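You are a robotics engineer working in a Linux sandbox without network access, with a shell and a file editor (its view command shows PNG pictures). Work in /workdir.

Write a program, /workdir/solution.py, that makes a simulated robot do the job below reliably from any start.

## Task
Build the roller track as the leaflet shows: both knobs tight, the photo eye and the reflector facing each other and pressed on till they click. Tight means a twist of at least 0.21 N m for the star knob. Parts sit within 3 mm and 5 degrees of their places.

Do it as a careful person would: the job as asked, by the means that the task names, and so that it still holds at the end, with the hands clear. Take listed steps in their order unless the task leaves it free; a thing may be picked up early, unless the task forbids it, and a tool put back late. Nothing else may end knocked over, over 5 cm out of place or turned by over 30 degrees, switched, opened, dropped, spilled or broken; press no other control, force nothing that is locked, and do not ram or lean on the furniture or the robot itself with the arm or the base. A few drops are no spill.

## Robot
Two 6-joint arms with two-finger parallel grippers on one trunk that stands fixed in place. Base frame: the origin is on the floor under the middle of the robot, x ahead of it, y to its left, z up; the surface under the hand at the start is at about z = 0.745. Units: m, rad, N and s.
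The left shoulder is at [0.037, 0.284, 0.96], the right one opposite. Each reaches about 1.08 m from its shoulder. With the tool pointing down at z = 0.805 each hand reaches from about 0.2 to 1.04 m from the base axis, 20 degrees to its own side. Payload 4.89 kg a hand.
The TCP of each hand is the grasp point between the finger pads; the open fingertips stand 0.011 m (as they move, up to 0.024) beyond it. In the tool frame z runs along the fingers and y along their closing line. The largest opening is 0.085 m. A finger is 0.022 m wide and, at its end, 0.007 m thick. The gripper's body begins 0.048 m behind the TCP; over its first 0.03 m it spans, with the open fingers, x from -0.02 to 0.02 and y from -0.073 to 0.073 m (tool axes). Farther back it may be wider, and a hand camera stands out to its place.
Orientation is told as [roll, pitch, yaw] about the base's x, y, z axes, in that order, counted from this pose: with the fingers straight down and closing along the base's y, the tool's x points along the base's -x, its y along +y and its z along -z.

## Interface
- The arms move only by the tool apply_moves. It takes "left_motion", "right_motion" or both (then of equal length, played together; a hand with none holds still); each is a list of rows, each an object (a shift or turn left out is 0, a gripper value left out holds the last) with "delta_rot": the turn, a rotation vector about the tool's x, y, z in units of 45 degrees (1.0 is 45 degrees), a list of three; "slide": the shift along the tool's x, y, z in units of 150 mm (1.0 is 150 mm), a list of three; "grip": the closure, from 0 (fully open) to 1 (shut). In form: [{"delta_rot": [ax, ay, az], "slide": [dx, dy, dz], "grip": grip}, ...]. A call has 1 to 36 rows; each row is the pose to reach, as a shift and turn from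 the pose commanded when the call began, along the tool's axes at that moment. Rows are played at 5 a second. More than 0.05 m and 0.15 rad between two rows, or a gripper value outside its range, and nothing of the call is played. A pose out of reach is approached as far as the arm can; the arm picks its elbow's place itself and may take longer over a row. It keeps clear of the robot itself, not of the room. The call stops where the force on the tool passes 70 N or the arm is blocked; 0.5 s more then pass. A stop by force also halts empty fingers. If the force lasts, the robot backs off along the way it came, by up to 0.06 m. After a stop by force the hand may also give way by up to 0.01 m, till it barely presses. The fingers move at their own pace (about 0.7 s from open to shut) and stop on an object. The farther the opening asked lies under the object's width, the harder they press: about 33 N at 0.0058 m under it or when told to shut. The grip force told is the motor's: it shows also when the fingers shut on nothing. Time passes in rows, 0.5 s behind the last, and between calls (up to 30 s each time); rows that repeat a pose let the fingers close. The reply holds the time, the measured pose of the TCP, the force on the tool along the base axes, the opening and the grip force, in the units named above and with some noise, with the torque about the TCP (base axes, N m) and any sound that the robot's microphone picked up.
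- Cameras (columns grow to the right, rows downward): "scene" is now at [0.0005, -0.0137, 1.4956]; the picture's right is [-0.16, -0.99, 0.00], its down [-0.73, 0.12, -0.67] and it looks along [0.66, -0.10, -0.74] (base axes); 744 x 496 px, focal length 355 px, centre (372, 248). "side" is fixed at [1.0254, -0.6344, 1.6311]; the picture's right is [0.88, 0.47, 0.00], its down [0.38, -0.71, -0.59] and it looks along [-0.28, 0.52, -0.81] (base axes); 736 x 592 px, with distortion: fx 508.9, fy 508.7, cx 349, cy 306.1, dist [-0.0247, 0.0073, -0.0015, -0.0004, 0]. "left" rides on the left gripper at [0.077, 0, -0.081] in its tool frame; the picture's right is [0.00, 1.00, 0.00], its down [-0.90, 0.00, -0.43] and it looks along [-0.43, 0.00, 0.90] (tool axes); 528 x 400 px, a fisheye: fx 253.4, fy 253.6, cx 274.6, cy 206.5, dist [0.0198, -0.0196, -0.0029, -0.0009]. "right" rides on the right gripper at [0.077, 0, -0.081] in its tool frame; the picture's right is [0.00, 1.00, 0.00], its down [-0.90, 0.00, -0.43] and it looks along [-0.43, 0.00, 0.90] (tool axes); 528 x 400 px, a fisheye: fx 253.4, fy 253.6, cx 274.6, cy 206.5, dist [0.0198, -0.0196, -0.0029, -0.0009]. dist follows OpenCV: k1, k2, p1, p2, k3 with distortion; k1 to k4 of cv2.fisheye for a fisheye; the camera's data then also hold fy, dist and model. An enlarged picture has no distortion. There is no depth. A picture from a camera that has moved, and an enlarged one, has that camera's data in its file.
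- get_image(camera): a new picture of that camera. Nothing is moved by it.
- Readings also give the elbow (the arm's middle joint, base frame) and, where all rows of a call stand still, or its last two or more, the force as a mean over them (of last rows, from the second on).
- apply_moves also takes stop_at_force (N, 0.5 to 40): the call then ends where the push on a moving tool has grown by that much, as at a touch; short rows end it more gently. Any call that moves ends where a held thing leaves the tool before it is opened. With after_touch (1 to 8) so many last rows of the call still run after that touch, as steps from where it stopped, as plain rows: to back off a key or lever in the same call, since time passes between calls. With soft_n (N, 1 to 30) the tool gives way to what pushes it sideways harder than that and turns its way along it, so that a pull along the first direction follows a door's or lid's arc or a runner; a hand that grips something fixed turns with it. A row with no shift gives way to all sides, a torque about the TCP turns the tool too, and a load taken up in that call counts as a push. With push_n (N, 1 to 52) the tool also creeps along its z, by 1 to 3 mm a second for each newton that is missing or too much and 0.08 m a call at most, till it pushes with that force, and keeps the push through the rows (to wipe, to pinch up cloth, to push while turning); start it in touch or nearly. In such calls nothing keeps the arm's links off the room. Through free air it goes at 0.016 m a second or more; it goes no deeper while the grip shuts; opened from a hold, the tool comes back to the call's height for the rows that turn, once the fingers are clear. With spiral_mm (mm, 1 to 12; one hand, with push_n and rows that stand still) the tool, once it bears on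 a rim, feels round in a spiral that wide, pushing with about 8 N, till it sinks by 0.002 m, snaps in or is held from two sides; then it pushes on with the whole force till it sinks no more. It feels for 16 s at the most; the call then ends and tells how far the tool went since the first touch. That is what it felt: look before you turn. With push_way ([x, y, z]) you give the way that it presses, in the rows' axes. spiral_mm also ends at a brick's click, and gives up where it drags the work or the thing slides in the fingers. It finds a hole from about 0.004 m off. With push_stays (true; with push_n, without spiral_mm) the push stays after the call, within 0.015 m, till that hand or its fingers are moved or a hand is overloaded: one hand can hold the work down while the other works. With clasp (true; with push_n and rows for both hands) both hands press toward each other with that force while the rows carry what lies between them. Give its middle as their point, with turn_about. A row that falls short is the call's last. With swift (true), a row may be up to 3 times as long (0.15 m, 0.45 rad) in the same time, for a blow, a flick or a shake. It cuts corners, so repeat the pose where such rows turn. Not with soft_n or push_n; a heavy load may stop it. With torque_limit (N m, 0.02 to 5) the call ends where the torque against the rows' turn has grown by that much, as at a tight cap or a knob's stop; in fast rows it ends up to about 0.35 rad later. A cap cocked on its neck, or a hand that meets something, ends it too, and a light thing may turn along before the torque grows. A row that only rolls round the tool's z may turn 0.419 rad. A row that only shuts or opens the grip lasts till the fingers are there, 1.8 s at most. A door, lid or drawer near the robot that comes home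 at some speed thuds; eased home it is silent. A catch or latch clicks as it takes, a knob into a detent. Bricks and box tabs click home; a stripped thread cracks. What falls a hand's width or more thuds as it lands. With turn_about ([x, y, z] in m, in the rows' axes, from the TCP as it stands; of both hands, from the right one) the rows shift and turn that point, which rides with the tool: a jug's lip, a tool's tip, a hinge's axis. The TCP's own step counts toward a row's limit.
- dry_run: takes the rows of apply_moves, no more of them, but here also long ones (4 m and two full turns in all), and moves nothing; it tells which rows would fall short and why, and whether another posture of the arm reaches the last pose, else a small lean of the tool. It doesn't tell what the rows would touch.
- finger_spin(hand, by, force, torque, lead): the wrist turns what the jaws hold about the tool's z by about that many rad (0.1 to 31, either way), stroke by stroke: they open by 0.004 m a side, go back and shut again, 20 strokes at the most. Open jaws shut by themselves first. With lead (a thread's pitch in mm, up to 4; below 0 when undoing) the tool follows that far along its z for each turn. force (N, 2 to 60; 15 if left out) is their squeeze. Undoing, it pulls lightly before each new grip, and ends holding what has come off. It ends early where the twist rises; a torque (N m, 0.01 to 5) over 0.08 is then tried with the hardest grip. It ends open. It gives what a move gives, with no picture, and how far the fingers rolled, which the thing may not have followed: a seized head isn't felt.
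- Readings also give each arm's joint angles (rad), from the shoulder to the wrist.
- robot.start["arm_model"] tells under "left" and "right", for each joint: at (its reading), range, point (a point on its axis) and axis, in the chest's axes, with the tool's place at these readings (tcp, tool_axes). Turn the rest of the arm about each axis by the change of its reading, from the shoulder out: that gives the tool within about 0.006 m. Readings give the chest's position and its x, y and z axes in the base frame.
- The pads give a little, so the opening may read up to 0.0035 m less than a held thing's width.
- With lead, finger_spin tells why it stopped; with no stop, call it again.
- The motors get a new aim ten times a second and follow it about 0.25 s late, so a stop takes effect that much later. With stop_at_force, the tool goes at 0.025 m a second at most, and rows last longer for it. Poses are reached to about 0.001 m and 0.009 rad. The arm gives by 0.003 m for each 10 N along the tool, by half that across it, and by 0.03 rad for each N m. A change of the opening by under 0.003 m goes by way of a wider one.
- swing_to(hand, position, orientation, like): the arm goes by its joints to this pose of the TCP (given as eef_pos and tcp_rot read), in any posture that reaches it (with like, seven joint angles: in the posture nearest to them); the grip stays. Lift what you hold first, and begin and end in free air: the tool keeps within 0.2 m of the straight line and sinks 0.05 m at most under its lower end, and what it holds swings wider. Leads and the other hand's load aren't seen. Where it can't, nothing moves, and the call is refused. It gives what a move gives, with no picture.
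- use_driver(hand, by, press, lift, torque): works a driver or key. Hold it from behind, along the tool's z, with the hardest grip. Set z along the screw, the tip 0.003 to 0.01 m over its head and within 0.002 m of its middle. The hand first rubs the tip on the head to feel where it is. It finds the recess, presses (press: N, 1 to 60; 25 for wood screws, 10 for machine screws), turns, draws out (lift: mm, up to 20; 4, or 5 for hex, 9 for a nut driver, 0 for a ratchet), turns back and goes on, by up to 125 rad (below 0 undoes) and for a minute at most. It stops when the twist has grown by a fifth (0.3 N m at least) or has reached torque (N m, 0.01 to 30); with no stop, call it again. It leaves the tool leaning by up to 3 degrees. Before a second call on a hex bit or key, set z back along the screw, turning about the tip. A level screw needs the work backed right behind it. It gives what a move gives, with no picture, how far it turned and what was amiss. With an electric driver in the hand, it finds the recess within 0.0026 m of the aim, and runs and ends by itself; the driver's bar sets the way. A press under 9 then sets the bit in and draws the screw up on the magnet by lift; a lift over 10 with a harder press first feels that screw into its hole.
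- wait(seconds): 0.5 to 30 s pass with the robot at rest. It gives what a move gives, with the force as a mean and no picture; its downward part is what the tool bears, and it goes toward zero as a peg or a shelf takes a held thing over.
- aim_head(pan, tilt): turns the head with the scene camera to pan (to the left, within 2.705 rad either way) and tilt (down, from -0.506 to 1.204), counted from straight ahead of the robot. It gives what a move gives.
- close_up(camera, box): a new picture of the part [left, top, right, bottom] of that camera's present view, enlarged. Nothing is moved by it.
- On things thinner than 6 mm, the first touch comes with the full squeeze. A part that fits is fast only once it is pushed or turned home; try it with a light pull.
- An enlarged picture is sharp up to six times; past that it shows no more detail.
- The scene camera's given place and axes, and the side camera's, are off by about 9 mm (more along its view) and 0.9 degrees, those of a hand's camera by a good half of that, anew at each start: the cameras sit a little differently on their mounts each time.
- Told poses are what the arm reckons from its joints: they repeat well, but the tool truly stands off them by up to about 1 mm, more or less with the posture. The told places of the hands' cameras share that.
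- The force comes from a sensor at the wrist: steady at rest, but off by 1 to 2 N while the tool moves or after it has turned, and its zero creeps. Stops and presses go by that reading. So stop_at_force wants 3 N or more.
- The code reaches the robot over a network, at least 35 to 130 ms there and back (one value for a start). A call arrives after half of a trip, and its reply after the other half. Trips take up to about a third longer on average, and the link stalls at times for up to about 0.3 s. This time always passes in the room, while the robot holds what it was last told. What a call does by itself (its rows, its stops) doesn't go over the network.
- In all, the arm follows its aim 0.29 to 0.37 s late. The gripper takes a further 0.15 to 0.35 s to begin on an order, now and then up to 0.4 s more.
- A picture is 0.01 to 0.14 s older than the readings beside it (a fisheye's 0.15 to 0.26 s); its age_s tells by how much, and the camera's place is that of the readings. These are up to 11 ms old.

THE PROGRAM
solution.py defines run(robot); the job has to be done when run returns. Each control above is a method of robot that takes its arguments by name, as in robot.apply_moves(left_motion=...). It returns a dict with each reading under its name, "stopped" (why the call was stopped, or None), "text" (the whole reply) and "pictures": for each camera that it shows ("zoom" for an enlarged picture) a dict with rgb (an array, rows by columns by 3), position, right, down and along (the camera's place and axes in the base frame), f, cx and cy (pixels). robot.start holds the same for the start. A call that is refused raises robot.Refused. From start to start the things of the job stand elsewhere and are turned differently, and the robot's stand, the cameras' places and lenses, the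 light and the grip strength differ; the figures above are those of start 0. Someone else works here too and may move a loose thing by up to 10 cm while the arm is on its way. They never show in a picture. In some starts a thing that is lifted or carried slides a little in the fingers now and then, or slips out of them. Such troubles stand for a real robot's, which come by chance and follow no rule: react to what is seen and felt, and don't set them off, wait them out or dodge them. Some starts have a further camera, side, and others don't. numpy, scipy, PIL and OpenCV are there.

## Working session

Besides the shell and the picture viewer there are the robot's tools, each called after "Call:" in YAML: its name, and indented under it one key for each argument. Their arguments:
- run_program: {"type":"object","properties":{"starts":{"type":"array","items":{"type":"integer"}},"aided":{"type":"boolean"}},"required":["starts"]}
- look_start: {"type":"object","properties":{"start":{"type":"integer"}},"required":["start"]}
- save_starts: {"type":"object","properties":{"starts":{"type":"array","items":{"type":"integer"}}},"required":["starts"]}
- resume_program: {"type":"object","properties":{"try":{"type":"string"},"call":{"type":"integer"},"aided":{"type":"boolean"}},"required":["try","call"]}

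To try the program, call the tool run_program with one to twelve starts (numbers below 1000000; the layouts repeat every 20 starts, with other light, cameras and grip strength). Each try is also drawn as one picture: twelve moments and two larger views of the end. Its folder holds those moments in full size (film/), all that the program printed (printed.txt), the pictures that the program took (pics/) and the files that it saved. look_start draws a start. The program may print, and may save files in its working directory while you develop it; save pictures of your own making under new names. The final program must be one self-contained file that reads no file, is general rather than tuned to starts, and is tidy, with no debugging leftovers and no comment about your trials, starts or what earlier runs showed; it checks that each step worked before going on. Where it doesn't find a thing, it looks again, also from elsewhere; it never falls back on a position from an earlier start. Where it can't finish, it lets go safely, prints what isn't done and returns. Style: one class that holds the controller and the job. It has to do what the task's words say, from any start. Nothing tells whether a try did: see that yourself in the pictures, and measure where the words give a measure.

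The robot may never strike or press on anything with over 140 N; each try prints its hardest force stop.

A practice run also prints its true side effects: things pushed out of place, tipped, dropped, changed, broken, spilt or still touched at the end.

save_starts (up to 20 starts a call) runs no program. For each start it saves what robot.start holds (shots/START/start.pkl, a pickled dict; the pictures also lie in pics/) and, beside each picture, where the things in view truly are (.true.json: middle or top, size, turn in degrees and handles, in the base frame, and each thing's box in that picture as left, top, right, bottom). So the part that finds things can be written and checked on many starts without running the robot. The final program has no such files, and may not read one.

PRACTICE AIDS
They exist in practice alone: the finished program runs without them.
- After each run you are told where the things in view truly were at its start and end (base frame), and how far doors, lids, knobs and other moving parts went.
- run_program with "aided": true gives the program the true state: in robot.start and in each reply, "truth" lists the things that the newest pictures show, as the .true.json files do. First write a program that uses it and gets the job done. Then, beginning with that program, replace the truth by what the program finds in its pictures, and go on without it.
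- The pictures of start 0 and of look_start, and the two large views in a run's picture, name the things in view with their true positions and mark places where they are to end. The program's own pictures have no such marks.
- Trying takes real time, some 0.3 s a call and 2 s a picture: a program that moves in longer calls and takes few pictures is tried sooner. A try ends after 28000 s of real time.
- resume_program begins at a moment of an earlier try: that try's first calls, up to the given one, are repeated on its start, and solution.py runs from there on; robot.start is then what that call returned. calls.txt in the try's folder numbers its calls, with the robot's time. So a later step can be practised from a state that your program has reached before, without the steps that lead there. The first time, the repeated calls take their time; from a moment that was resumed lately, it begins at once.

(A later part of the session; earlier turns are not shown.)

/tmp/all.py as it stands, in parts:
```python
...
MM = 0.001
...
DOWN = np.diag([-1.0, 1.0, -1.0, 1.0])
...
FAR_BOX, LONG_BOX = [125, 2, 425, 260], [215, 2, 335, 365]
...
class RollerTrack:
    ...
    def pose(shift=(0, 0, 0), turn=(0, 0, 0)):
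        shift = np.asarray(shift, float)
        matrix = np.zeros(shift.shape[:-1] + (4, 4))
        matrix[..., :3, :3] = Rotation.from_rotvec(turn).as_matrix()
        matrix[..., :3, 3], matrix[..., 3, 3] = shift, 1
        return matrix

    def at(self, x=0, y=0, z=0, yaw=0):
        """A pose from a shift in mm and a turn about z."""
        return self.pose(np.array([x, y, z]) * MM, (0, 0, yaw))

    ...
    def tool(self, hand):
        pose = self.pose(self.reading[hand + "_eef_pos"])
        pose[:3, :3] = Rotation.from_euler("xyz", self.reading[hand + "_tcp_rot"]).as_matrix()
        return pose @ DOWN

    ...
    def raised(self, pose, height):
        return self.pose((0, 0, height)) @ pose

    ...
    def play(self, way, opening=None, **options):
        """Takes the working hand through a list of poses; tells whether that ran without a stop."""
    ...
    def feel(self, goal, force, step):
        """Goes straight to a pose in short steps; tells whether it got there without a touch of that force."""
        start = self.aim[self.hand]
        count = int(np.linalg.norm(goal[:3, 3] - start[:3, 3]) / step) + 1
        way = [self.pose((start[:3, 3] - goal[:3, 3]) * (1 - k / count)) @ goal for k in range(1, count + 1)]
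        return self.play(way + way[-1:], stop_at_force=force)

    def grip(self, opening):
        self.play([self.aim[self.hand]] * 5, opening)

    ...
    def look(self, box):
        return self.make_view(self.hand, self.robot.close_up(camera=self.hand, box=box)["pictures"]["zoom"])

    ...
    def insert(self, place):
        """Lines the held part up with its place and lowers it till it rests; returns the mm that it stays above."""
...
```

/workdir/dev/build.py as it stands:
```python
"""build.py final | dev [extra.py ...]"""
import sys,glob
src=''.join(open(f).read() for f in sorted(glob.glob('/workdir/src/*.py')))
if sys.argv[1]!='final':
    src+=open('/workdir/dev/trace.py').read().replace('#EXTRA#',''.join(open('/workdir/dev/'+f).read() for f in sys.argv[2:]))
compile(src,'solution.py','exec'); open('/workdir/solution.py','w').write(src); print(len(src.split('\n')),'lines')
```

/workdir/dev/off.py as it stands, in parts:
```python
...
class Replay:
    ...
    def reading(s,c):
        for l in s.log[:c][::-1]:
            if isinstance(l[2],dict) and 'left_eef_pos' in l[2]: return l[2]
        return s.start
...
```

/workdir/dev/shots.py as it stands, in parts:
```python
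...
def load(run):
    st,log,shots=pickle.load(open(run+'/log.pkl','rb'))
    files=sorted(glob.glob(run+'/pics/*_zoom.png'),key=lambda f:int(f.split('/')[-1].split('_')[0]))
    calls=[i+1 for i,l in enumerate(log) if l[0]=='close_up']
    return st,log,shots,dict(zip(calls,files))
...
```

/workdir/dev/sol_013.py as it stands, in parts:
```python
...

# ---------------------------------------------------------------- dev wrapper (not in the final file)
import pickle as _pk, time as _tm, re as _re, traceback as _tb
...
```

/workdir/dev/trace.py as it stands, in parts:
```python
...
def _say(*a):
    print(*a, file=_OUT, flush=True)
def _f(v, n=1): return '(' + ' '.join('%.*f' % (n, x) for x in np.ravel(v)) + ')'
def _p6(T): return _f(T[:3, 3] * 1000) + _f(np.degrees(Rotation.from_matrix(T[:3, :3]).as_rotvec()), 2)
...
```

View /tmp/m.png

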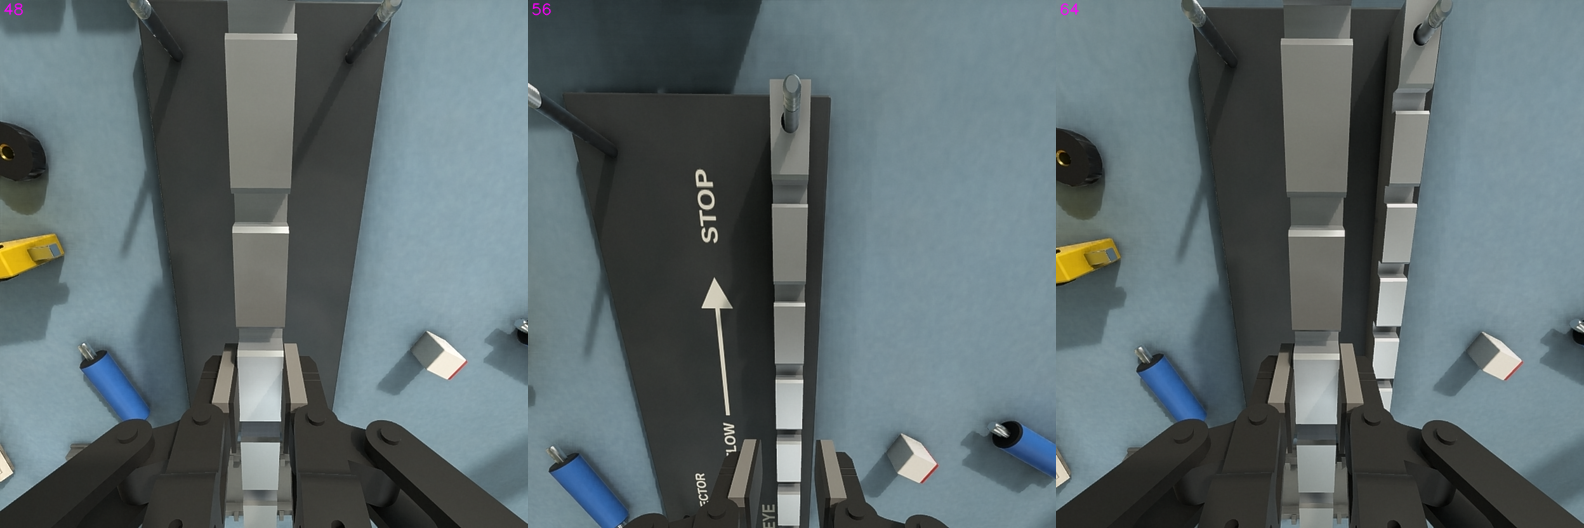

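```bash
cd /workdir
cat > dev/x_jam.py <<'EOF'
class _Exp(_Dev):
    def still(s, tag):
        s.play([s.aim[s.hand]] * 8)
        h = s.hand; R = s.frame[:3, :3]
        p = (np.linalg.inv(s.frame) @ s.tool(h))
        _say('STILL', tag, _p6(p), 'F' + _f(np.array(s.reading[h + '_force']) @ R), 'T' + _f(np.array(s.reading[h + '_wrist_torque']) @ R, 2))
    def run(s):
        s.hand = h = 'right'
        top = s.aim[h].copy()
        s.frame = s.pose(top[:3, 3], (0, 0, np.radians(-91.7)))
        rel = np.linalg.inv(s.frame) @ top
        def P(x=0, y=0, z=0, yaw=0): return s.frame @ s.at(x, y, z, np.radians(yaw)) @ rel
        s.feel(P(z=-1), 4, MM); s.still('start')
        ok = s.feel(P(z=-20), 4, 2 * MM); s.still('down %s' % ok)
        z0 = (s.tool(h)[2, 3] - top[2, 3]) / MM
        for x, y, yaw in [(0,0,0),(1,0,0),(-1,0,0),(0,1,0),(0,-1,0),(0,0,.45),(0,0,-.45),(2,0,0),(-2,0,0),(0,2,0),(0,-2,0),(0,0,0)]:
            s.feel(s.raised(s.aim[h], top[2, 3] + (z0 + 3) * MM - s.aim[h][2, 3]), 8, 2 * MM)
            s.play([P(x, y, z0 + 3, yaw)] * 3); s.still('at %s' % ((x, y, yaw),))
            ok = s.feel(P(x, y, z0 - 7, yaw), 4, 1.5 * MM); s.still('   down %s' % ok)
        s.feel(P(z=-60), 4, 2 * MM); s.still('end')
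_MAIN = _Exp
EOF
python3 dev/build.py dev x_jam.py; sed -n 60,70p runs/013_start24/calls.txt | cut -c1-150
```

```text
1102 lines
60 175.2 s apply_moves
61 177.3 s apply_moves
62 178.7 s apply_moves
63 184.4 s apply_moves
64 184.4 s close_up
65 186.4 s apply_moves
66 187.8 s apply_moves
67 190.5 s apply_moves
68 192.2 s apply_moves
69 193.4 s apply_moves
70 194.6 s apply_moves
```

Call:
resume_program:
  try: "013_start24"
  call: 67
  aided: true

```text
start 24: the program ran to its end; ended at 310 s after 66 calls; force stops 0; side effects: track frame is still touched; picture: runs/014_start24/film.png
truly, at the start (base frame, m): track bed middle [0.607, -0.04, 0.788], turned -92.0 degrees; side frame middle [0.707, -0.242, 0.762], turned 0.0 degrees; guide rail middle [0.707, -0.328, 0.754], turned -4.0 degrees; side frame middle [0.749, -0.279, 0.762], turned -2.0 degrees; guide rail middle [0.625, -0.388, 0.754], turned 2.0 degrees; conveyor roller middle [0.578, 0.35, 0.757], turned 12.0 degrees; conveyor roller middle [0.359, 0.026, 0.757], turned -120.0 degrees; conveyor roller middle [0.74, 0.061, 0.757], turned -160.0 degrees; conveyor roller middle [0.741, 0.198, 0.763], turned 0.0 degrees; conveyor roller middle [0.82, 0.214, 0.76], turned 85.0 degrees; end stop middle [0.793, -0.063, 0.771], turned 98.0 degrees; star knob middle [0.76, -0.127, 0.753], turned 24.0 degrees; star knob middle [0.652, -0.48, 0.753], turned -100.0 degrees; photo eye middle [0.734, 0.297, 0.76], turned 18.0 degrees; reflector middle [0.464, 0.028, 0.76], turned -119.0 degrees; roller cradle middle [0.689, 0.198, 0.755], turned -90.0 degrees
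truly, at the end (base frame, m): track bed middle [0.609, -0.041, 0.788], turned -92.0 degrees; side frame middle [0.654, -0.042, 0.822], turned 88.0 degrees; guide rail middle [0.707, -0.328, 0.754], turned -4.0 degrees; side frame middle [0.563, -0.039, 0.78], turned 88.0 degrees; guide rail middle [0.625, -0.388, 0.754], turned 2.0 degrees; conveyor roller middle [0.578, 0.35, 0.757], turned 12.0 degrees; conveyor roller middle [0.359, 0.026, 0.757], turned -120.0 degrees; conveyor roller middle [0.74, 0.061, 0.757], turned -160.0 degrees; conveyor roller middle [0.741, 0.198, 0.763], turned 0.0 degrees; conveyor roller middle [0.82, 0.214, 0.76], turned 85.0 degrees; end stop middle [0.793, -0.063, 0.771], turned 98.0 degrees; star knob middle [0.76, -0.127, 0.753], turned 24.0 degrees; star knob middle [0.652, -0.48, 0.753], turned -100.0 degrees; photo eye middle [0.734, 0.297, 0.76], turned 18.0 degrees; reflector middle [0.464, 0.028, 0.76], turned -119.0 degrees; roller cradle middle [0.689, 0.198, 0.755], turned -90.0 degrees
```

```bash
cd /workdir && grep -E "STILL" runs/014_start24/dev.txt | cut -c1-160; sed -n 1,14p runs/014_start24/dev.txt | cut -c1-200
```

```text
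STILL start (-0.3 0.2 -1.1)(179.88 0.17 -0.36) F(0.1 0.0 -3.4) T(-0.02 0.02 0.00)
STILL down False (-1.0 -0.0 -10.8)(179.89 0.17 -0.18) F(0.2 0.0 -4.0) T(0.01 0.03 0.00)
STILL at (0, 0, 0) (-0.7 -0.0 -8.2)(179.89 0.17 -0.18) F(0.0 -0.2 -4.2) T(0.02 0.00 -0.01)
STILL    down True (-0.7 -0.0 -17.7)(179.89 0.17 -0.18) F(0.6 -0.1 -2.9) T(0.00 -0.01 -0.05)
STILL at (1, 0, 0) (-0.6 -0.0 -8.9)(179.89 0.17 -0.18) F(-3.3 0.3 -5.2) T(0.02 -0.01 -0.04)
STILL    down False (-0.6 -0.3 -11.5)(179.89 0.17 -0.18) F(-4.0 0.2 -5.2) T(0.01 -0.04 -0.03)
STILL at (-1, 0, 0) (-1.0 -0.0 -7.3)(179.89 0.17 -0.18) F(2.4 0.2 -3.0) T(0.02 0.00 -0.05)
STILL    down False (-0.8 -0.0 -12.8)(179.89 0.17 -0.18) F(0.4 0.0 -3.4) T(-0.01 0.02 0.01)
STILL at (0, 1, 0) (-1.0 -0.1 -7.5)(179.89 0.17 -0.18) F(0.1 0.0 -3.8) T(0.00 0.00 -0.01)
STILL    down False (-0.7 0.7 -10.9)(179.89 -0.01 0.18) F(-0.4 -0.2 -3.0) T(-0.06 -0.13 -0.07)
STILL at (0, -1, 0) (-0.8 -0.8 -7.7)(-180.00 0.19 0.27) F(-0.1 1.3 -3.5) T(0.05 0.02 -0.17)
STILL    down True (-0.6 -0.8 -17.3)(-180.00 0.19 0.27) F(0.8 2.3 -2.2) T(0.07 0.14 -0.12)
STILL at (0, 0, 0.45) (-0.6 -0.5 -8.5)(180.00 0.35 -0.18) F(0.3 1.5 -4.3) T(0.05 0.02 -0.21)
STILL    down False (-0.8 0.1 -11.5)(179.89 0.44 0.27) F(-0.6 -0.1 -2.7) T(0.03 -0.20 -0.07)
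STILL at (0, 0, -0.45) (-1.0 -0.7 -10.2)(179.71 -0.37 0.18) F(-0.5 -1.0 -11.5) T(-0.08 -0.07 0.14)
STILL    down True (-0.6 0.1 -17.2)(179.83 -0.73 -0.27) F(0.7 -0.3 -2.4) T(0.03 0.15 0.02)
STILL at (2, 0, 0) (0.0 -1.2 -12.5)(179.77 -0.37 0.45) F(-4.3 -0.2 -16.2) T(0.13 0.05 -0.17)
STILL    down False (0.4 -0.3 -15.9)(-179.77 0.82 -0.18) F(-2.6 1.5 -5.3) T(0.03 0.21 -0.06)
STILL at (-2, 0, 0) (-0.9 -0.9 -12.4)(179.88 -0.64 1.26) F(4.4 0.1 -14.2) T(-0.04 -0.00 -0.01)
STILL    down False (-0.8 0.3 -14.6)(179.88 -0.64 0.99) F(5.9 2.3 -5.1) T(0.08 0.12 0.05)
STILL at (0, 2, 0) (-0.2 0.7 -11.5)(179.82 -0.46 1.62) F(-3.4 -0.3 -14.3) T(0.03 -0.03 0.01)
STILL    down False (-0.1 1.8 -15.8)(180.00 -0.64 0.45) F(0.1 -0.1 -3.5) T(0.01 -0.01 0.00)
STILL at (0, -2, 0) (0.3 0.2 -8.4)(-179.60 0.73 -0.45) F(-0.4 6.9 -5.1) T(0.12 0.03 -0.06)
STILL    down False (0.2 0.2 -8.7)(-179.71 0.73 -0.45) F(-0.4 6.3 -4.2) T(0.09 -0.03 0.02)
STILL at (0, 0, 0) (0.3 0.3 -8.5)(180.00 -0.82 0.45) F(-0.2 0.1 -4.1) T(0.02 -0.01 0.00)
STILL    down False (-0.3 0.1 -10.7)(-179.83 0.82 -1.08) F(-0.9 0.2 -3.0) T(-0.00 -0.28 -0.01)
STILL end (-0.3 0.1 -10.7)(-179.83 0.82 -1.08) F(-0.9 0.2 -3.0) T(-0.00 -0.29 0.02)
  #1 r  {'stop_at_force': 4} (653.8 -41.8 108.4) F(0.2 0.0 -3.6) T(0.01 0.04 0.01) o16.0 g35 
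  #2 r   (653.8 -41.8 108.4) F(0.0 -0.1 -3.4) T(0.02 0.02 0.00) o16.0 g35 
STILL start (-0.3 0.2 -1.1)(179.88 0.17 -0.36) F(0.1 0.0 -3.4) T(-0.02 0.02 0.00)
  #3 r  {'stop_at_force': 4} (653.6 -41.3 98.4) F(0.2 -0.1 -4.0) T(0.02 0.01 -0.01) o16.0 g34 stopped in row 8 (right hand): FORCE
  #4 r   (653.6 -41.1 98.7) F(0.0 -0.2 -4.0) T(0.03 -0.01 0.00) o16.0 g35 
STILL down False (-1.0 -0.0 -10.8)(179.89 0.17 -0.18) F(0.2 0.0 -4.0) T(0.01 0.03 0.00)
  #5 r  {'stop_at_force': 8} (653.6 -41.3 101.4) F(0.1 0.3 -3.9) T(-0.05 0.02 0.00) o16.0 g35 
  #6 r   (653.6 -41.4 101.3) F(-0.3 0.1 -4.1) T(-0.02 -0.05 0.00) o16.0 g35 
  #7 r   (653.6 -41.4 101.3) F(-0.2 0.0 -4.2) T(0.00 -0.02 -0.01) o16.0 g35 
STILL at (0, 0, 0) (-0.7 -0.0 -8.2)(179.89 0.17 -0.18) F(0.0 -0.2 -4.2) T(0.02 0.00 -0.01)
  #8 r  {'stop_at_force': 4} (653.7 -41.4 91.8) F(0.0 -0.6 -3.1) T(0.03 0.04 -0.04) o16.0 g35 
  #9 r   (653.6 -41.4 91.8) F(-0.1 -0.6 -2.9) T(-0.01 0.00 -0.05) o16.0 g35 
STILL    down True (-0.7 -0.0 -17.7)(179.89 0.17 -0.18) F(0.6 -0.1 -2.9) T(0.00 -0.01 -0.05)
  #10 r  {'stop_at_force': 8} (653.8 -41.2 93.1) F(0.1 -0.2 -3.9) T(0.02 0.04 -0.02) o16.0 g35 stopped in row 4 (right hand): FORCE
```

```bash
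cd /workdir && cat > /tmp/tr.py <<'EOF'
import sys; sys.path.insert(0,'/workdir/dev')
from shots import load
import glob
st,log,shots,pic=load(glob.glob('/workdir/runs/'+sys.argv[1]+'*')[0])
last=None
for i,l in enumerate(log):
    if int(sys.argv[3])<=i+1<=int(sys.argv[4]) and isinstance(l[2],dict):
        T=[(tuple(t['centre']),t['yaw']) for t in l[2].get('truth') or [] if sys.argv[2] in t['name']]
        if T and T!=last: print(i+1,l[0],T); last=T
EOF
python3 /tmp/tr.py 013_start24 frame 60 140; python3 - <<'EOF'
import pickle
st,log,_=pickle.load(open('/workdir/runs/013_start24/log.pkl','rb'))
print(st['truth'][:3])
EOF
cat > dev/x_jam.py <<'EOF'
class _Exp(_Dev):
    def still(s, tag):
        s.play([s.aim[s.hand]] * 8)
        h = s.hand; R = s.frame[:3, :3]
        p = np.linalg.inv(s.frame) @ s.tool(h) @ np.linalg.inv(s.rel)
        _say('STILL', tag, _p6(p), 'F' + _f(np.array(s.reading[h + '_force']) @ R), 'T' + _f(np.array(s.reading[h + '_wrist_torque']) @ R, 2))
    def run(s):
        s.hand = h = 'right'
        top = s.aim[h].copy()
        s.frame = s.pose(top[:3, 3] - (0, 0, 0.021), (0, 0, np.radians(-91.7)))
        s.rel = rel = np.linalg.inv(s.frame) @ top
        def P(v): return s.frame @ s.pose(np.array(v[:3]) * MM, np.radians(v[3:])) @ rel
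        _say('tool tilt', _p6(np.linalg.inv(s.frame) @ top @ DOWN))
        s.feel(P([0, 0, -1, 0, 0, 0]), 4, MM); s.still('start')
        for pitch in (0.45, -0.45, 0):
            v = np.array([-0.4, 0, -1, 0, pitch, 0])
            s.feel(P(v), 8, 2 * MM); s.still('pitch %s' % pitch)
            v[2] = -44
            ok = s.feel(P(v), 4, 2 * MM); s.still('down %s' % ok)
            if ok: break
            s.feel(s.raised(s.aim[h], top[2, 3] - 1 * MM - s.aim[h][2, 3]), 12, 2 * MM)
        for k, values in ((1, (.5, 1, 0, -.5, -1, 0)), (0, (.5, 1, 0, -.5, -1, 0)), (5, (.5, 0, -.5, 0)), (3, (.5, 1, 1.5, 0, -.5, -1, -1.5, 0)), (4, (.5, 1, 0, -.5, -1, 0))):
            for a in values:
                w = v.copy(); w[k] += a
                s.play([P(w)] * 3); s.still('axis %d %s' % (k, a))
        v[2] = -1
        ok = s.feel(P(v), 8, 2 * MM); s.still('up %s' % ok)
        s.grip(0.024); s.still('open'); s.look(FAR_BOX)
_MAIN = _Exp
EOF
python3 dev/build.py dev x_jam.py
```

```text
60 apply_moves [((0.707, -0.242, 0.762), 0.0), ((0.562, -0.039, 0.78), 88.0)]
61 apply_moves [((0.707, -0.241, 0.762), 0.0), ((0.562, -0.039, 0.78), 88.0)]
62 apply_moves [((0.707, -0.241, 0.792), 0.0), ((0.562, -0.039, 0.78), 88.0)]
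63 apply_moves [((0.608, -0.04, 0.862), 88.0), ((0.562, -0.039, 0.78), 88.0)]
65 apply_moves [((0.653, -0.042, 0.856), 88.0), ((0.562, -0.039, 0.78), 88.0)]
66 apply_moves [((0.653, -0.042, 0.849), 88.0), ((0.562, -0.039, 0.78), 88.0)]
67 apply_moves [((0.653, -0.042, 0.834), 88.0), ((0.562, -0.039, 0.78), 88.0)]
68 apply_moves [((0.654, -0.041, 0.822), 88.0), ((0.562, -0.039, 0.78), 88.0)]
72 apply_moves [((0.655, -0.042, 0.847), 88.0), ((0.575, -0.04, 0.782), 89.0)]
73 apply_moves [((0.657, -0.043, 0.847), 88.0), ((0.577, -0.041, 0.782), 88.0)]
74 apply_moves [((0.648, -0.043, 0.78), 88.0), ((0.557, -0.039, 0.78), 88.0)]
99 apply_moves [((0.648, -0.042, 0.81), 88.0), ((0.557, -0.039, 0.78), 88.0)]
100 apply_moves [((0.604, -0.044, 0.885), -103.0), ((0.557, -0.039, 0.78), 88.0)]
101 apply_moves [((0.602, -0.044, 0.88), -92.0), ((0.557, -0.039, 0.78), 88.0)]
103 apply_moves [((0.388, -0.148, 0.81), 135.0), ((0.557, -0.039, 0.78), 88.0)]
104 apply_moves [((0.388, -0.148, 0.795), 135.0), ((0.557, -0.039, 0.78), 88.0)]
105 apply_moves [((0.388, -0.148, 0.776), 135.0), ((0.557, -0.039, 0.78), 88.0)]
106 apply_moves [((0.389, -0.147, 0.762), 135.0), ((0.557, -0.039, 0.78), 88.0)]
131 apply_moves [((0.389, -0.147, 0.792), 135.0), ((0.557, -0.039, 0.78), 88.0)]
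132 apply_moves [((0.602, -0.04, 0.862), -92.0), ((0.557, -0.039, 0.78), 88.0)]
134 apply_moves [((0.637, -0.041, 0.78), -92.0), ((0.557, -0.039, 0.78), 88.0)]
[{'name': 'track bed', 'centre': [0.607, -0.04, 0.788], 'size': [0.3, 0.13, 0.086], 'yaw': -92.0, 'tilt': 0, 'foot_top_z': [0.745, 0.831]}, {'name': 'side frame', 'centre': [0.707, -0.242, 0.762], 'size': [0.28, 0.016, 0.034], 'yaw': 0.0, 'tilt': 0, 'foot_top_z': [0.745, 0.779]}, {'name': 'guide rail', 'centre': [0.707, -0.328, 0.754], 'size': [0.28, 0.016, 0.018], 'yaw': -4.0, 'tilt': 0, 'foot_top_z': [0.745, 0.763]}]
1110 lines
```

Call:
resume_program:
  try: "013_start24"
  call: 67
  aided: true

```text
start 24: the program ran to its end; ended at 341 s after 82 calls; force stops 0; side effects: none; picture: runs/015_start24/film.png
truly, at the start (base frame, m): track bed middle [0.607, -0.04, 0.788], turned -92.0 degrees; side frame middle [0.707, -0.242, 0.762], turned 0.0 degrees; guide rail middle [0.707, -0.328, 0.754], turned -4.0 degrees; side frame middle [0.749, -0.279, 0.762], turned -2.0 degrees; guide rail middle [0.625, -0.388, 0.754], turned 2.0 degrees; conveyor roller middle [0.578, 0.35, 0.757], turned 12.0 degrees; conveyor roller middle [0.359, 0.026, 0.757], turned -120.0 degrees; conveyor roller middle [0.74, 0.061, 0.757], turned -160.0 degrees; conveyor roller middle [0.741, 0.198, 0.763], turned 0.0 degrees; conveyor roller middle [0.82, 0.214, 0.76], turned 85.0 degrees; end stop middle [0.793, -0.063, 0.771], turned 98.0 degrees; star knob middle [0.76, -0.127, 0.753], turned 24.0 degrees; star knob middle [0.652, -0.48, 0.753], turned -100.0 degrees; photo eye middle [0.734, 0.297, 0.76], turned 18.0 degrees; reflector middle [0.464, 0.028, 0.76], turned -119.0 degrees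; roller cradle middle [0.689, 0.198, 0.755], turned -90.0 degrees
truly, at the end (base frame, m): track bed middle [0.608, -0.04, 0.788], turned -92.0 degrees; side frame middle [0.653, -0.042, 0.78], turned 88.0 degrees; guide rail middle [0.707, -0.328, 0.754], turned -4.0 degrees; side frame middle [0.562, -0.038, 0.78], turned 88.0 degrees; guide rail middle [0.625, -0.388, 0.754], turned 2.0 degrees; conveyor roller middle [0.578, 0.35, 0.757], turned 12.0 degrees; conveyor roller middle [0.359, 0.026, 0.757], turned -120.0 degrees; conveyor roller middle [0.74, 0.061, 0.757], turned -160.0 degrees; conveyor roller middle [0.741, 0.198, 0.763], turned 0.0 degrees; conveyor roller middle [0.82, 0.214, 0.76], turned 85.0 degrees; end stop middle [0.793, -0.063, 0.771], turned 98.0 degrees; star knob middle [0.76, -0.127, 0.753], turned 24.0 degrees; star knob middle [0.652, -0.48, 0.753], turned -100.0 degrees; photo eye middle [0.734, 0.297, 0.76], turned 18.0 degrees; reflector middle [0.464, 0.028, 0.76], turned -119.0 degrees; roller cradle middle [0.689, 0.198, 0.755], turned -90.0 degrees
```

```bash
cd /workdir && grep -E "STILL|tilt|heard" runs/015_start24/dev.txt | cut -c1-160
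```

```text
tool tilt (-0.0 -0.0 21.0)(-0.36 -0.18 -179.89)
STILL start (-0.3 0.2 -1.1)(-0.00 0.00 -0.00) F(0.3 0.3 -3.4) T(-0.05 0.04 0.00)
STILL pitch 0.45 (-1.2 0.1 -1.2)(-0.00 0.46 -0.00) F(0.9 0.2 -3.7) T(-0.01 -0.04 0.00)
STILL down False (-1.1 -0.1 -10.1)(-0.00 0.40 0.11) F(0.0 0.0 -4.0) T(0.01 -0.04 -0.01)
STILL pitch -0.45 (-1.0 0.1 0.0)(-0.06 -0.63 0.11) F(-0.6 -0.0 -3.5) T(-0.00 0.02 0.00)
STILL down False (-0.6 0.2 -14.3)(-0.06 -0.46 -0.00) F(-0.5 0.1 -7.0) T(-0.03 0.05 -0.04)
STILL pitch 0 (-0.6 0.2 -13.2)(0.12 -0.40 -0.06) F(3.4 -0.5 -9.1) T(0.02 0.03 0.02)
STILL down False (-0.5 0.2 -13.5)(0.23 0.06 -0.34) F(3.6 0.6 -3.3) T(0.03 0.03 -0.10)
STILL axis 1 0.5 (-0.4 0.6 -42.5)(0.23 0.57 -0.29) F(4.9 -1.4 -3.7) T(0.02 0.04 -0.12)
STILL axis 1 1 (-0.5 0.6 -42.5)(0.23 0.57 -0.29) F(4.9 -1.1 -4.0) T(-0.03 0.03 -0.13)
STILL axis 1 0 (-0.5 0.3 -42.4)(0.23 0.57 -0.12) F(7.2 -0.3 -4.1) T(-0.04 0.04 -0.05)
STILL axis 1 -0.5 (-0.5 0.3 -42.4)(0.23 0.57 -0.12) F(6.9 -0.2 -3.8) T(-0.04 -0.00 -0.04)
STILL axis 1 -1 (-0.6 0.0 -42.0)(0.34 0.69 -0.00) F(4.6 1.9 -4.4) T(0.02 0.10 0.00)
STILL axis 1 0 (-0.6 0.4 -42.4)(0.23 0.46 -0.17) F(4.6 -1.1 -3.6) T(0.04 -0.04 -0.09)
STILL axis 0 0.5 (-0.6 0.5 -42.4)(0.23 0.46 -0.12) F(4.7 -1.0 -4.0) T(0.02 -0.01 -0.06)
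STILL axis 0 1 (-0.7 0.5 -42.5)(0.23 0.46 -0.12) F(4.5 -0.8 -3.8) T(0.02 -0.02 -0.06)
STILL axis 0 0 (-0.7 0.5 -42.5)(0.23 0.57 -0.12) F(4.6 -0.8 -3.9) T(0.03 -0.01 -0.05)
STILL axis 0 -0.5 (-0.7 0.3 -42.3)(0.23 0.57 -0.00) F(7.5 -0.1 -4.2) T(-0.01 0.07 0.00)
STILL axis 0 -1 (-0.7 0.3 -42.2)(0.23 0.57 -0.00) F(7.5 0.0 -4.2) T(-0.02 0.07 0.01)
STILL axis 0 0 (-0.8 0.3 -42.2)(0.23 0.57 -0.00) F(7.3 0.1 -4.2) T(-0.05 0.04 0.00)
STILL axis 5 0.5 (-0.8 0.3 -42.2)(0.23 0.57 -0.00) F(7.3 -0.1 -4.0) T(-0.01 0.04 0.01)
STILL axis 5 0 (-0.8 0.3 -42.2)(0.23 0.57 -0.00) F(7.2 -0.3 -4.0) T(0.01 0.03 0.00)
STILL axis 5 -0.5 (-0.8 0.4 -42.2)(-0.17 0.57 -0.28) F(3.8 1.0 -3.8) T(-0.02 0.02 0.14)
STILL axis 5 0 (-0.9 0.2 -42.0)(0.00 0.69 -0.23) F(3.8 0.3 -2.7) T(-0.07 -0.10 0.03)
STILL axis 3 0.5 (-0.9 0.1 -42.3)(0.63 0.57 -0.12) F(4.5 0.4 -3.2) T(-0.03 -0.09 0.07)
STILL axis 3 1 (-0.9 -0.0 -42.2)(1.15 0.57 -0.12) F(4.6 0.9 -4.0) T(0.02 0.02 0.04)
STILL axis 3 1.5 (-0.9 -0.0 -42.1)(1.60 0.69 -0.13) F(4.3 1.0 -2.8) T(-0.01 -0.10 0.03)
STILL axis 3 0 (-0.9 -0.0 -42.1)(0.23 0.69 -0.29) F(4.8 -0.7 -3.8) T(0.01 0.06 -0.06)
STILL axis 3 -0.5 (-0.9 0.1 -42.5)(-0.17 0.46 -0.40) F(4.1 -0.3 -3.2) T(-0.03 -0.05 -0.04)
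STILL axis 3 -1 (-0.9 0.1 -41.9)(-0.86 0.57 -0.22) F(4.1 0.7 -4.7) T(-0.05 0.11 0.08)
STILL axis 3 -1.5 (-0.7 0.3 -42.3)(-1.26 0.46 -0.39) F(3.9 -0.9 -3.5) T(-0.04 -0.02 -0.10)
STILL axis 3 0 (-0.8 -0.1 -42.3)(-0.12 0.46 0.00) F(4.1 1.1 -3.6) T(-0.05 -0.06 0.09)
STILL axis 4 0.5 (-0.9 0.3 -41.8)(0.23 0.97 -0.12) F(3.4 0.0 -3.1) T(-0.00 -0.18 0.03)
STILL axis 4 1 (-1.1 0.1 -42.5)(0.06 1.66 -0.12) F(4.4 0.5 -4.1) T(-0.04 0.04 0.06)
STILL axis 4 0 (-1.0 0.4 -42.8)(0.11 0.86 -0.12) F(4.8 -0.3 -5.1) T(-0.01 0.22 -0.01)
STILL axis 4 -0.5 (-1.0 0.2 -42.9)(0.23 0.69 -0.12) F(4.8 0.4 -4.8) T(-0.03 0.16 0.06)
STILL axis 4 -1 (-0.8 0.5 -43.1)(0.23 0.00 -0.12) F(4.9 -0.3 -4.9) T(0.02 0.17 -0.05)
STILL axis 4 0 (-0.8 0.3 -41.9)(-0.11 0.46 -0.11) F(3.6 -0.9 -3.4) T(0.03 -0.10 -0.06)
STILL up True (-1.4 -0.2 -0.2)(-0.17 0.69 -0.11) F(-0.2 0.3 -3.9) T(0.00 -0.02 -0.03)
STILL open (-1.3 0.0 -1.1)(-0.17 0.69 -0.11) F(0.2 0.1 0.1) T(-0.01 0.03 0.02)
```

```bash
cd /workdir
python3 - <<'EOF'
import pickle,glob,numpy as np
for d in sorted(glob.glob('/workdir/runs/013*')):
    st,log,_=pickle.load(open(d+'/log.pkl','rb'))
    if d.endswith('21'): print({t['name']:t['size'] for t in st['truth']})
    T={}
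    for l in log:
        if isinstance(l[2],dict) and l[2].get('truth'):
            names={t['name'] for t in l[2]['truth']}
            for n in names: T[n]=[t for t in l[2]['truth'] if t['name']==n]
    b=T['track bed'][0]; a=np.radians(b['yaw']); R=np.array([[np.cos(a),np.sin(a)],[-np.sin(a),np.cos(a)]])
    out=[]
    for n in ('end stop','conveyor roller','guide rail','side frame'):
        out.append(n[-5:]+' '+' '.join('%.0f,%.0f'%tuple(R@(np.array(t['centre'][:2])-b['centre'][:2])*1000) for t in T[n]))
    print(d[-2:],' | '.join(out))
EOF
grep -n -A12 "> insert" runs/013_start27/dev.txt | grep -B1 -A12 "fit stop" | cut -c1-170 | head -24; grep -A3 "> check stop" runs/013*/dev.txt | grep "fit stop" | cut -c1-120
```

```text
{'track bed': [0.3, 0.13, 0.086], 'side frame': [0.28, 0.016, 0.034], 'guide rail': [0.28, 0.016, 0.018], 'conveyor roller': [0.024, 0.104, 0.024], 'end stop': [0.02, 0.104, 0.052], 'star knob': [0.032, 0.032, 0.016], 'photo eye': [0.022, 0.027, 0.03], 'reflector': [0.022, 0.025, 0.03], 'roller cradle': [0.112, 0.25, 0.02]}
21  stop 105,-0 | oller -21,0 64,-1 -104,-1 -63,-0 20,-0 |  rail 1,-46 1,45 | frame 0,46 -0,-46
22  stop 105,-2 | oller -63,-0 63,-1 -21,-0 -105,1 21,-1 |  rail -1,-46 1,45 | frame -1,-46 1,45
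24  stop 16,192 | oller -389,-38 -57,-245 -106,134 -243,131 -261,209 |  rail 284,115 347,35 | frame -0,2 1,-45
25  stop 105,-0 | oller 21,0 -105,0 -63,-0 -21,2 63,0 |  rail -0,-46 0,47 | frame 0,46 -0,-45
27  stop 105,1 | oller -64,1 -22,-1 62,2 -106,-1 20,0 |  rail 0,-46 -0,46 | frame -0,46 0,-46
28  stop 104,-1 | oller -105,-0 62,-1 -22,0 20,-0 -63,0 |  rail -0,46 -1,-47 | frame -1,-46 -0,46
30  stop 105,-1 | oller -64,0 21,-0 -106,0 63,-1 -21,-1 |  rail 1,-46 0,45 | frame -0,-46 -1,45
31  stop 104,-0 | oller -106,1 62,1 -22,1 -64,1 20,-0 |  rail 0,47 -1,-46 | frame -1,-46 -1,46
32  stop 104,1 | oller -63,-0 20,1 -105,-1 62,2 -22,-0 |  rail -0,-46 0,46 | frame -1,46 -0,-46
34  stop -37,175 | oller 105,1 162,-181 62,0 21,1 -322,6 |  rail 296,69 341,67 | frame -1,46 0,-46
244-  #157 l   (359.0 -61.0 121.7) F(1.1 -4.9 -3.2) T(0.52 0.31 0.11) o20.0 g24 
245-    fit stop d(1.2 -0.2 -0.0)(0.30 -0.00 0.23) e0.52 c0.72 m0.75 n316
246-    fit stop d(1.0 0.3 -6.8)(0.03 -2.04 -0.12) e0.71 c0.83 m1.20 n314
247-    fit track d(-0.2 0.4 1.0)(0.01 -0.09 -0.04) e0.69 c0.86 m1.14 n1019
248-  #159 l   (360.3 -62.3 123.0) F(1.4 -4.3 -3.3) T(0.43 0.38 0.09) o20.0 g24 
249-  #160 l  {'stop_at_force': 6} (360.1 -62.0 117.0) F(0.3 -0.3 -1.3) T(0.06 0.04 0.01) o20.0 g24 
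250-  #161 l  {'stop_at_force': 4} (360.1 -62.4 101.0) F(-0.4 -0.1 -0.7) T(0.03 -0.06 -0.01) o20.0 g24 
251-  #162 l  {'stop_at_force': 10} (360.1 -62.2 85.6) F(0.2 -0.1 -1.2) T(-0.01 0.04 0.04) o20.0 g24 
252-  #163 l  {'stop_at_force': 5} (359.8 -62.1 79.3) F(-0.9 0.1 2.6) T(0.02 -0.11 0.01) o20.0 g24 
253-< LEFT stop -1.3
254-  #164 l   (359.7 -62.3 77.3) F(-0.3 -0.1 -0.4) T(0.00 -0.04 -0.02) o28.4 g0 
255-  #165 l   (360.0 -62.2 148.1) F(0.0 0.2 0.0) T(-0.03 0.01 -0.04) o28.4 g0 
--
268:> insert  t=455
269-  #173 l   (419.4 -39.5 130.6) F(0.3 -1.3 -2.0) T(0.16 0.09 0.02) o16.0 g24 
runs/013_start21/dev.txt-    fit stop d(-0.2 -0.3 -0.0)(-0.29 0.06 -0.30) e0.67 c0.97 m1.21 n292
runs/013_start22/dev.txt-    fit stop d(0.1 0.5 -0.4)(0.21 0.72 0.18) e0.69 c1.00 m1.27 n286
runs/013_start25/dev.txt-    fit stop d(-0.7 0.3 -0.6)(0.26 0.83 0.05) e0.77 c1.00 m1.35 n295
runs/013_start27/dev.txt-    fit stop d(0.6 -0.0 -0.6)(-0.10 0.11 -0.32) e0.70 c0.90 m1.24 n284
runs/013_start28/dev.txt-    fit stop d(0.4 0.1 -0.5)(-0.01 -0.84 0.28) e0.74 c1.00 m1.32 n294
runs/013_start30/dev.txt-    fit stop d(-0.1 -0.4 -0.3)(-0.26 0.05 0.11) e0.71 c1.00 m1.29 n294
runs/013_start31/dev.txt-    fit stop d(-0.9 0.4 -0.1)(0.11 1.11 -0.00) e0.72 c1.00 m1.25 n290
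runs/013_start32/dev.txt-    fit stop d(-0.9 -0.4 -0.1)(-0.47 -0.22 0.22) e0.70 c1.00 m1.21 n299
```

```bash
cd /workdir && grep -n -B6 "slipped" runs/013_start{22,31,24}/dev.txt | grep -v "^--" | cut -c14-190 | grep -v "build Runtime"; grep -l -i "slid\|slip" runs/01[0-3]*/printed.txt
```

```text
t22/dev.txt-116-  #75 r   (409.9 185.8 109.4) F(2.0 -0.8 1.2) T(0.09 0.28 -0.04) o38.2 g0 
t22/dev.txt-117-    fit roller d(1.2 -0.1 -4.7)(-0.00 -3.27 0.20) e0.64 c0.92 m1.10 n230
t22/dev.txt-118-  #77 r   (410.2 187.2 59.3) F(1.9 -1.2 1.1) T(0.14 0.27 -0.04) o38.2 g0 
t22/dev.txt-119-  #78 r  {'stop_at_force': 8} (409.9 187.0 24.4) F(-0.3 0.4 0.2) T(-0.06 -0.02 0.01) o38.2 g0 
t22/dev.txt-120-  #79 r   (409.9 187.1 24.4) F(-0.1 0.3 0.2) T(-0.04 0.00 0.01) o23.0 g42 
t22/dev.txt-121-  #80 r   (409.8 187.0 54.9) F(-0.1 0.4 -0.2) T(-0.06 -0.01 -0.04) o0.0 g30 
t22/dev.txt:122:! pick RuntimeError('it slipped out of the fingers')
t31/dev.txt-224-  #143 l  {'stop_at_force': 8} (468.0 87.3 28.1) F(-0.1 0.2 -0.2) T(-0.03 -0.01 -0.01) o38.5 g0 
t31/dev.txt-225-  #144 l   (468.0 87.4 28.1) F(-0.8 0.4 -0.1) T(0.02 0.01 -0.01) o23.4 g43 
t31/dev.txt-226-  #145 l   (467.9 87.3 57.7) F(-0.1 -0.2 -1.1) T(0.04 -0.02 -0.02) o23.4 g43 
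t31/dev.txt-227-> set_down  t=382
t31/dev.txt-228-plan roller left (390.0 60.0 757.1)(-0.00 -0.00 -90.00) (0.0 0.0 15.8)(0.00 180.00 0.00) o38 c0.18 
t31/dev.txt-229-  #146 l   (390.2 28.7 87.7) F(-3.1 -8.0 -1.2) T(1.33 -0.35 -0.16) o0.0 g34 stopped in row 36 (left hand): the held thing left the tool; the commanded pose is no
t31/dev.txt:230:! set_down RuntimeError('it slipped out of the fingers')
t31/dev.txt-337-  #218 r   (462.0 -386.6 65.2) F(0.1 -1.1 -3.2) T(0.20 -0.05 0.05) o30.1 g0 
t31/dev.txt-338-  #219 r  {'stop_at_force': 8} (462.6 -386.9 30.0) F(0.1 -0.7 -0.1) T(0.09 0.02 0.00) o30.1 g0 
t31/dev.txt-339-  #220 r   (462.6 -386.9 30.0) F(-1.7 0.5 1.9) T(-0.06 -0.60 0.02) o16.1 g43 
t31/dev.txt-340-  #221 r   (462.4 -386.8 59.6) F(0.3 -0.2 -1.4) T(0.03 0.07 -0.01) o16.1 g42 
t31/dev.txt-341-> insert  t=579
t31/dev.txt-342-  #222 r   (519.1 -261.2 124.4) F(-0.5 -0.6 1.5) T(0.05 -0.02 -0.03) o0.0 g34 heard: thud | stopped in row 15 (right hand): the held thing left the tool; the com
t31/dev.txt:343:! insert RuntimeError('it slipped out of the fingers')
t24/dev.txt-106-  #71 r  {'stop_at_force': 10} (653.6 -41.2 97.7) F(0.7 0.1 -2.9) T(0.03 0.02 0.00) o16.0 g35 stopped in row 3 (right hand): FORCE
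t24/dev.txt-107-< LEFT frame 42.3
t24/dev.txt-108-  #72 r   (652.9 -41.8 131.4) F(-0.8 0.1 -20.8) T(0.07 -0.39 0.01) o17.5 g35 
t24/dev.txt-109-  #73 r   (654.3 -42.0 138.0) F(-0.5 -0.2 -18.4) T(0.02 -0.15 -0.05) o16.8 g35 
t24/dev.txt-110-> insert  t=198
t24/dev.txt-111-  #74 r   (610.5 -39.6 147.2) F(-0.2 -0.3 -0.4) T(0.02 -0.04 -0.02) o0.0 g28 stopped in row 5 (right hand): the held thing left the tool; the commanded pose is n
t24/dev.txt:112:! insert RuntimeError('it slipped out of the fingers')
t24/dev.txt-201-> insert  t=380
t24/dev.txt-202-  #132 r   (602.2 -39.8 137.7) F(6.6 4.0 -3.3) T(-0.45 1.01 0.05) o16.0 g34 
t24/dev.txt-203-    fit frame d(-0.4 -0.0 0.8)(-0.00 -0.39 -0.05) e0.80 c0.92 m1.36 n234
t24/dev.txt-204-    fit frame d(-0.4 -0.1 1.0)(-0.02 -0.35 -0.04) e0.79 c0.92 m1.46 n240
t24/dev.txt-205-    fit track d(0.7 0.9 0.5)(-0.02 -0.03 -0.10) e0.69 c0.95 m1.24 n612
t24/dev.txt-206-  #134 r   (649.3 -42.1 131.5) F(6.6 4.0 0.6) T(-0.42 1.02 0.07) o0.0 g28 
t24/dev.txt:207:! insert RuntimeError('it slipped out of the fingers')
t24/dev.txt-244-  #158 l   (637.4 -38.0 49.6) F(-3.0 0.5 0.0) T(-0.02 0.09 -0.02) o16.0 g35 
t24/dev.txt-245-  #159 l   (637.5 -37.7 77.8) F(-3.1 0.2 -4.9) T(0.03 0.02 -0.03) o16.0 g34 
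t24/dev.txt-246-  #160 l   (637.6 -37.8 78.0) F(-5.7 0.5 -5.4) T(-0.02 0.01 0.00) o16.0 g35 
t24/dev.txt-247-  #161 l   (637.6 -37.8 78.0) F(-8.6 0.8 -5.3) T(0.03 0.01 0.01) o16.0 g35 
t24/dev.txt-248-> insert  t=470
t24/dev.txt-249-  #162 l   (640.1 -38.1 156.1) F(-0.3 -0.2 -0.1) T(0.03 -0.05 -0.02) o0.0 g27 stopped in row 9 (left hand): the held thing left the tool; the commanded pose is n
t24/dev.txt:250:! insert RuntimeError('it slipped out of the fingers')
runs/013_start22/printed.txt
runs/013_start24/printed.txt
runs/013_start31/printed.txt
runs/013_start34/printed.txt
```

```bash
cd /workdir && cat > /tmp/slides.py <<'EOF'
# relative motion of the held part vs the tool, from truth, per carry
import pickle,glob,numpy as np,sys
for d in sorted(glob.glob('/workdir/runs/'+sys.argv[1]+'*')):
    st,log,_=pickle.load(open(d+'/log.pkl','rb'))
    prev={}
    for i,l in enumerate(log):
        r=l[2]
        if not isinstance(r,dict) or 'left_eef_pos' not in r: continue
        for h in ('left','right'):
            if r[h+'_grip_force']<10 or not r.get('truth'): prev.pop(h,None); continue
            p=np.array(r[h+'_eef_pos'])
            if h in prev: name=prev[h][0]
            else: name=min(r['truth'],key=lambda t:np.linalg.norm(np.array(t['centre'])-p))['name']
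            c=[t for t in r['truth'] if t['name']==name]
            if not c: continue
            t=min(c,key=lambda t:np.linalg.norm(np.array(t['centre'])-p)); dz=(t['centre'][2]-p[2])*1000
            if h in prev and abs(dz-prev[h][1])>2.1: print(d[-2:],i+1,name,'dz %.0f -> %.0f'%(prev[h][1],dz),'t since grip %.1f..%.1f'%(prev[h][3]-prev[h][2],r['time_s']-prev[h][2]),'z %.0f'%(p[2]*1000-745),'tilt',t['tilt'],'o%.1f'%(r[h+'_opening']*1000))
            prev[h]=(name,dz,prev[h][2] if h in prev else r['time_s'],r['time_s'])
EOF
python3 /tmp/slides.py 013; python3 /tmp/slides.py 012
```

```text
22 80 conveyor roller dz -12 -> -43 t since grip 0.0..1.5 z 55 tilt 6 o0.0
22 316 reflector dz -20 -> -22 t since grip 1.5..7.4 z 160 tilt 2 o21.8
24 72 side frame dz -21 -> -29 t since grip 18.5..19.9 z 131 tilt 11 o17.5
24 73 side frame dz -29 -> -36 t since grip 19.9..21.2 z 138 tilt 11 o16.8
24 74 side frame dz -36 -> -112 t since grip 21.2..22.7 z 147 tilt 0 o0.0
24 134 side frame dz -21 -> -96 t since grip 8.9..10.8 z 132 tilt 0 o0.0
24 162 side frame dz -15 -> -130 t since grip 4.0..6.2 z 156 tilt 90 o0.0
27 157 end stop dz -29 -> -35 t since grip 1.5..8.1 z 122 tilt 0 o20.0
27 203 guide rail dz -21 -> -23 t since grip 13.3..14.8 z 95 tilt 4 o16.0
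27 210 guide rail dz -24 -> -21 t since grip 22.0..24.3 z 124 tilt 1 o16.0
27 220 guide rail dz -23 -> -20 t since grip 37.1..39.3 z 124 tilt 0 o16.0
27 276 photo eye dz -19 -> -29 t since grip 0.0..1.5 z 63 tilt 2 o22.0
31 146 conveyor roller dz -16 -> -76 t since grip 1.4..11.8 z 88 tilt 154 o0.0
31 222 guide rail dz -21 -> -115 t since grip 1.5..5.0 z 124 tilt 0 o0.0
34 51 side frame dz -21 -> -24 t since grip 14.1..17.6 z 61 tilt 0 o15.9
34 313 conveyor roller dz -15 -> -45 t since grip 26.2..32.1 z 57 tilt 160 o0.0
t4 45 side frame dz -22 -> -52 t since grip 0.0..1.5 z 69 tilt 0 o0.0
```

```bash
cd /workdir
cat > /tmp/rep.py <<'EOF'
"""deterministic replay of run 013 to collect fit problems"""
import sys,glob,pickle,cv2,numpy as np
sys.path.insert(0,'/workdir/dev'); from shots import load
src=open('/workdir/dev/sol_013.py').read().split('# ---------------------------------------------------------------- dev wrapper')[0]
exec(src)
for d in sys.argv[1:]:
    st,log,shots,pic=load('/workdir/runs/'+d)
    class Fake:
        class Refused(Exception): pass
        start=st; n=0; truth=st['truth']
        def __getattr__(s,name):
            def call(**kw):
                l=log[s.n]; s.n+=1; assert l[0]==name,(s.n,l[0],name)
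                r=dict(l[2])
                if r.get('truth'): s.truth=r['truth']
                if name=='close_up': r['pictures']={'zoom':dict(r['pictures']['zoom'],rgb=cv2.imread(pic[s.n])[...,::-1])}
                return r
            return call
    out=[]
    class T(RollerTrack):
        def note(s,tag,**k): out.append(dict(tag=tag,call=s.robot.n,hand=s.hand,mount=dict(s.mount),bed=s.bed,built=list(s.built),truth=s.robot.truth,tint=dict(s.table_tint),loose=[(t.kind,t.pose) for t in s.loose],**k))
        def look_at_held(s,view): s.note('held',kind=s.held.kind,pose=s.held.pose.copy()); return super().look_at_held(view)
        def check(s,kind,place):
            try: super().check(kind,place)
            finally: s.note('check',kind=kind,place=place)
        def calibrate(s): super().calibrate(); s.note('cal')
        def survey(s):
            try: super().survey()
            finally: s.note('survey')
    try: T(Fake()).run()
    except Exception as e: print(d,'ERR',repr(e))
    pickle.dump(out,open('/workdir/runs/'+d+'/problems.pkl','wb')); print(d,len(out),flush=True)
EOF
export OMP_NUM_THREADS=1; (python3 /tmp/rep.py 013_start21 013_start22 013_start24 013_start25 013_start27 > /tmp/r1.txt 2>&1 &) ; (python3 /tmp/rep.py 013_start28 013_start30 013_start31 013_start32 013_start34 > /tmp/r2.txt 2>&1 &); cp -r src dev/src_013
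```

```text
(no output)
```

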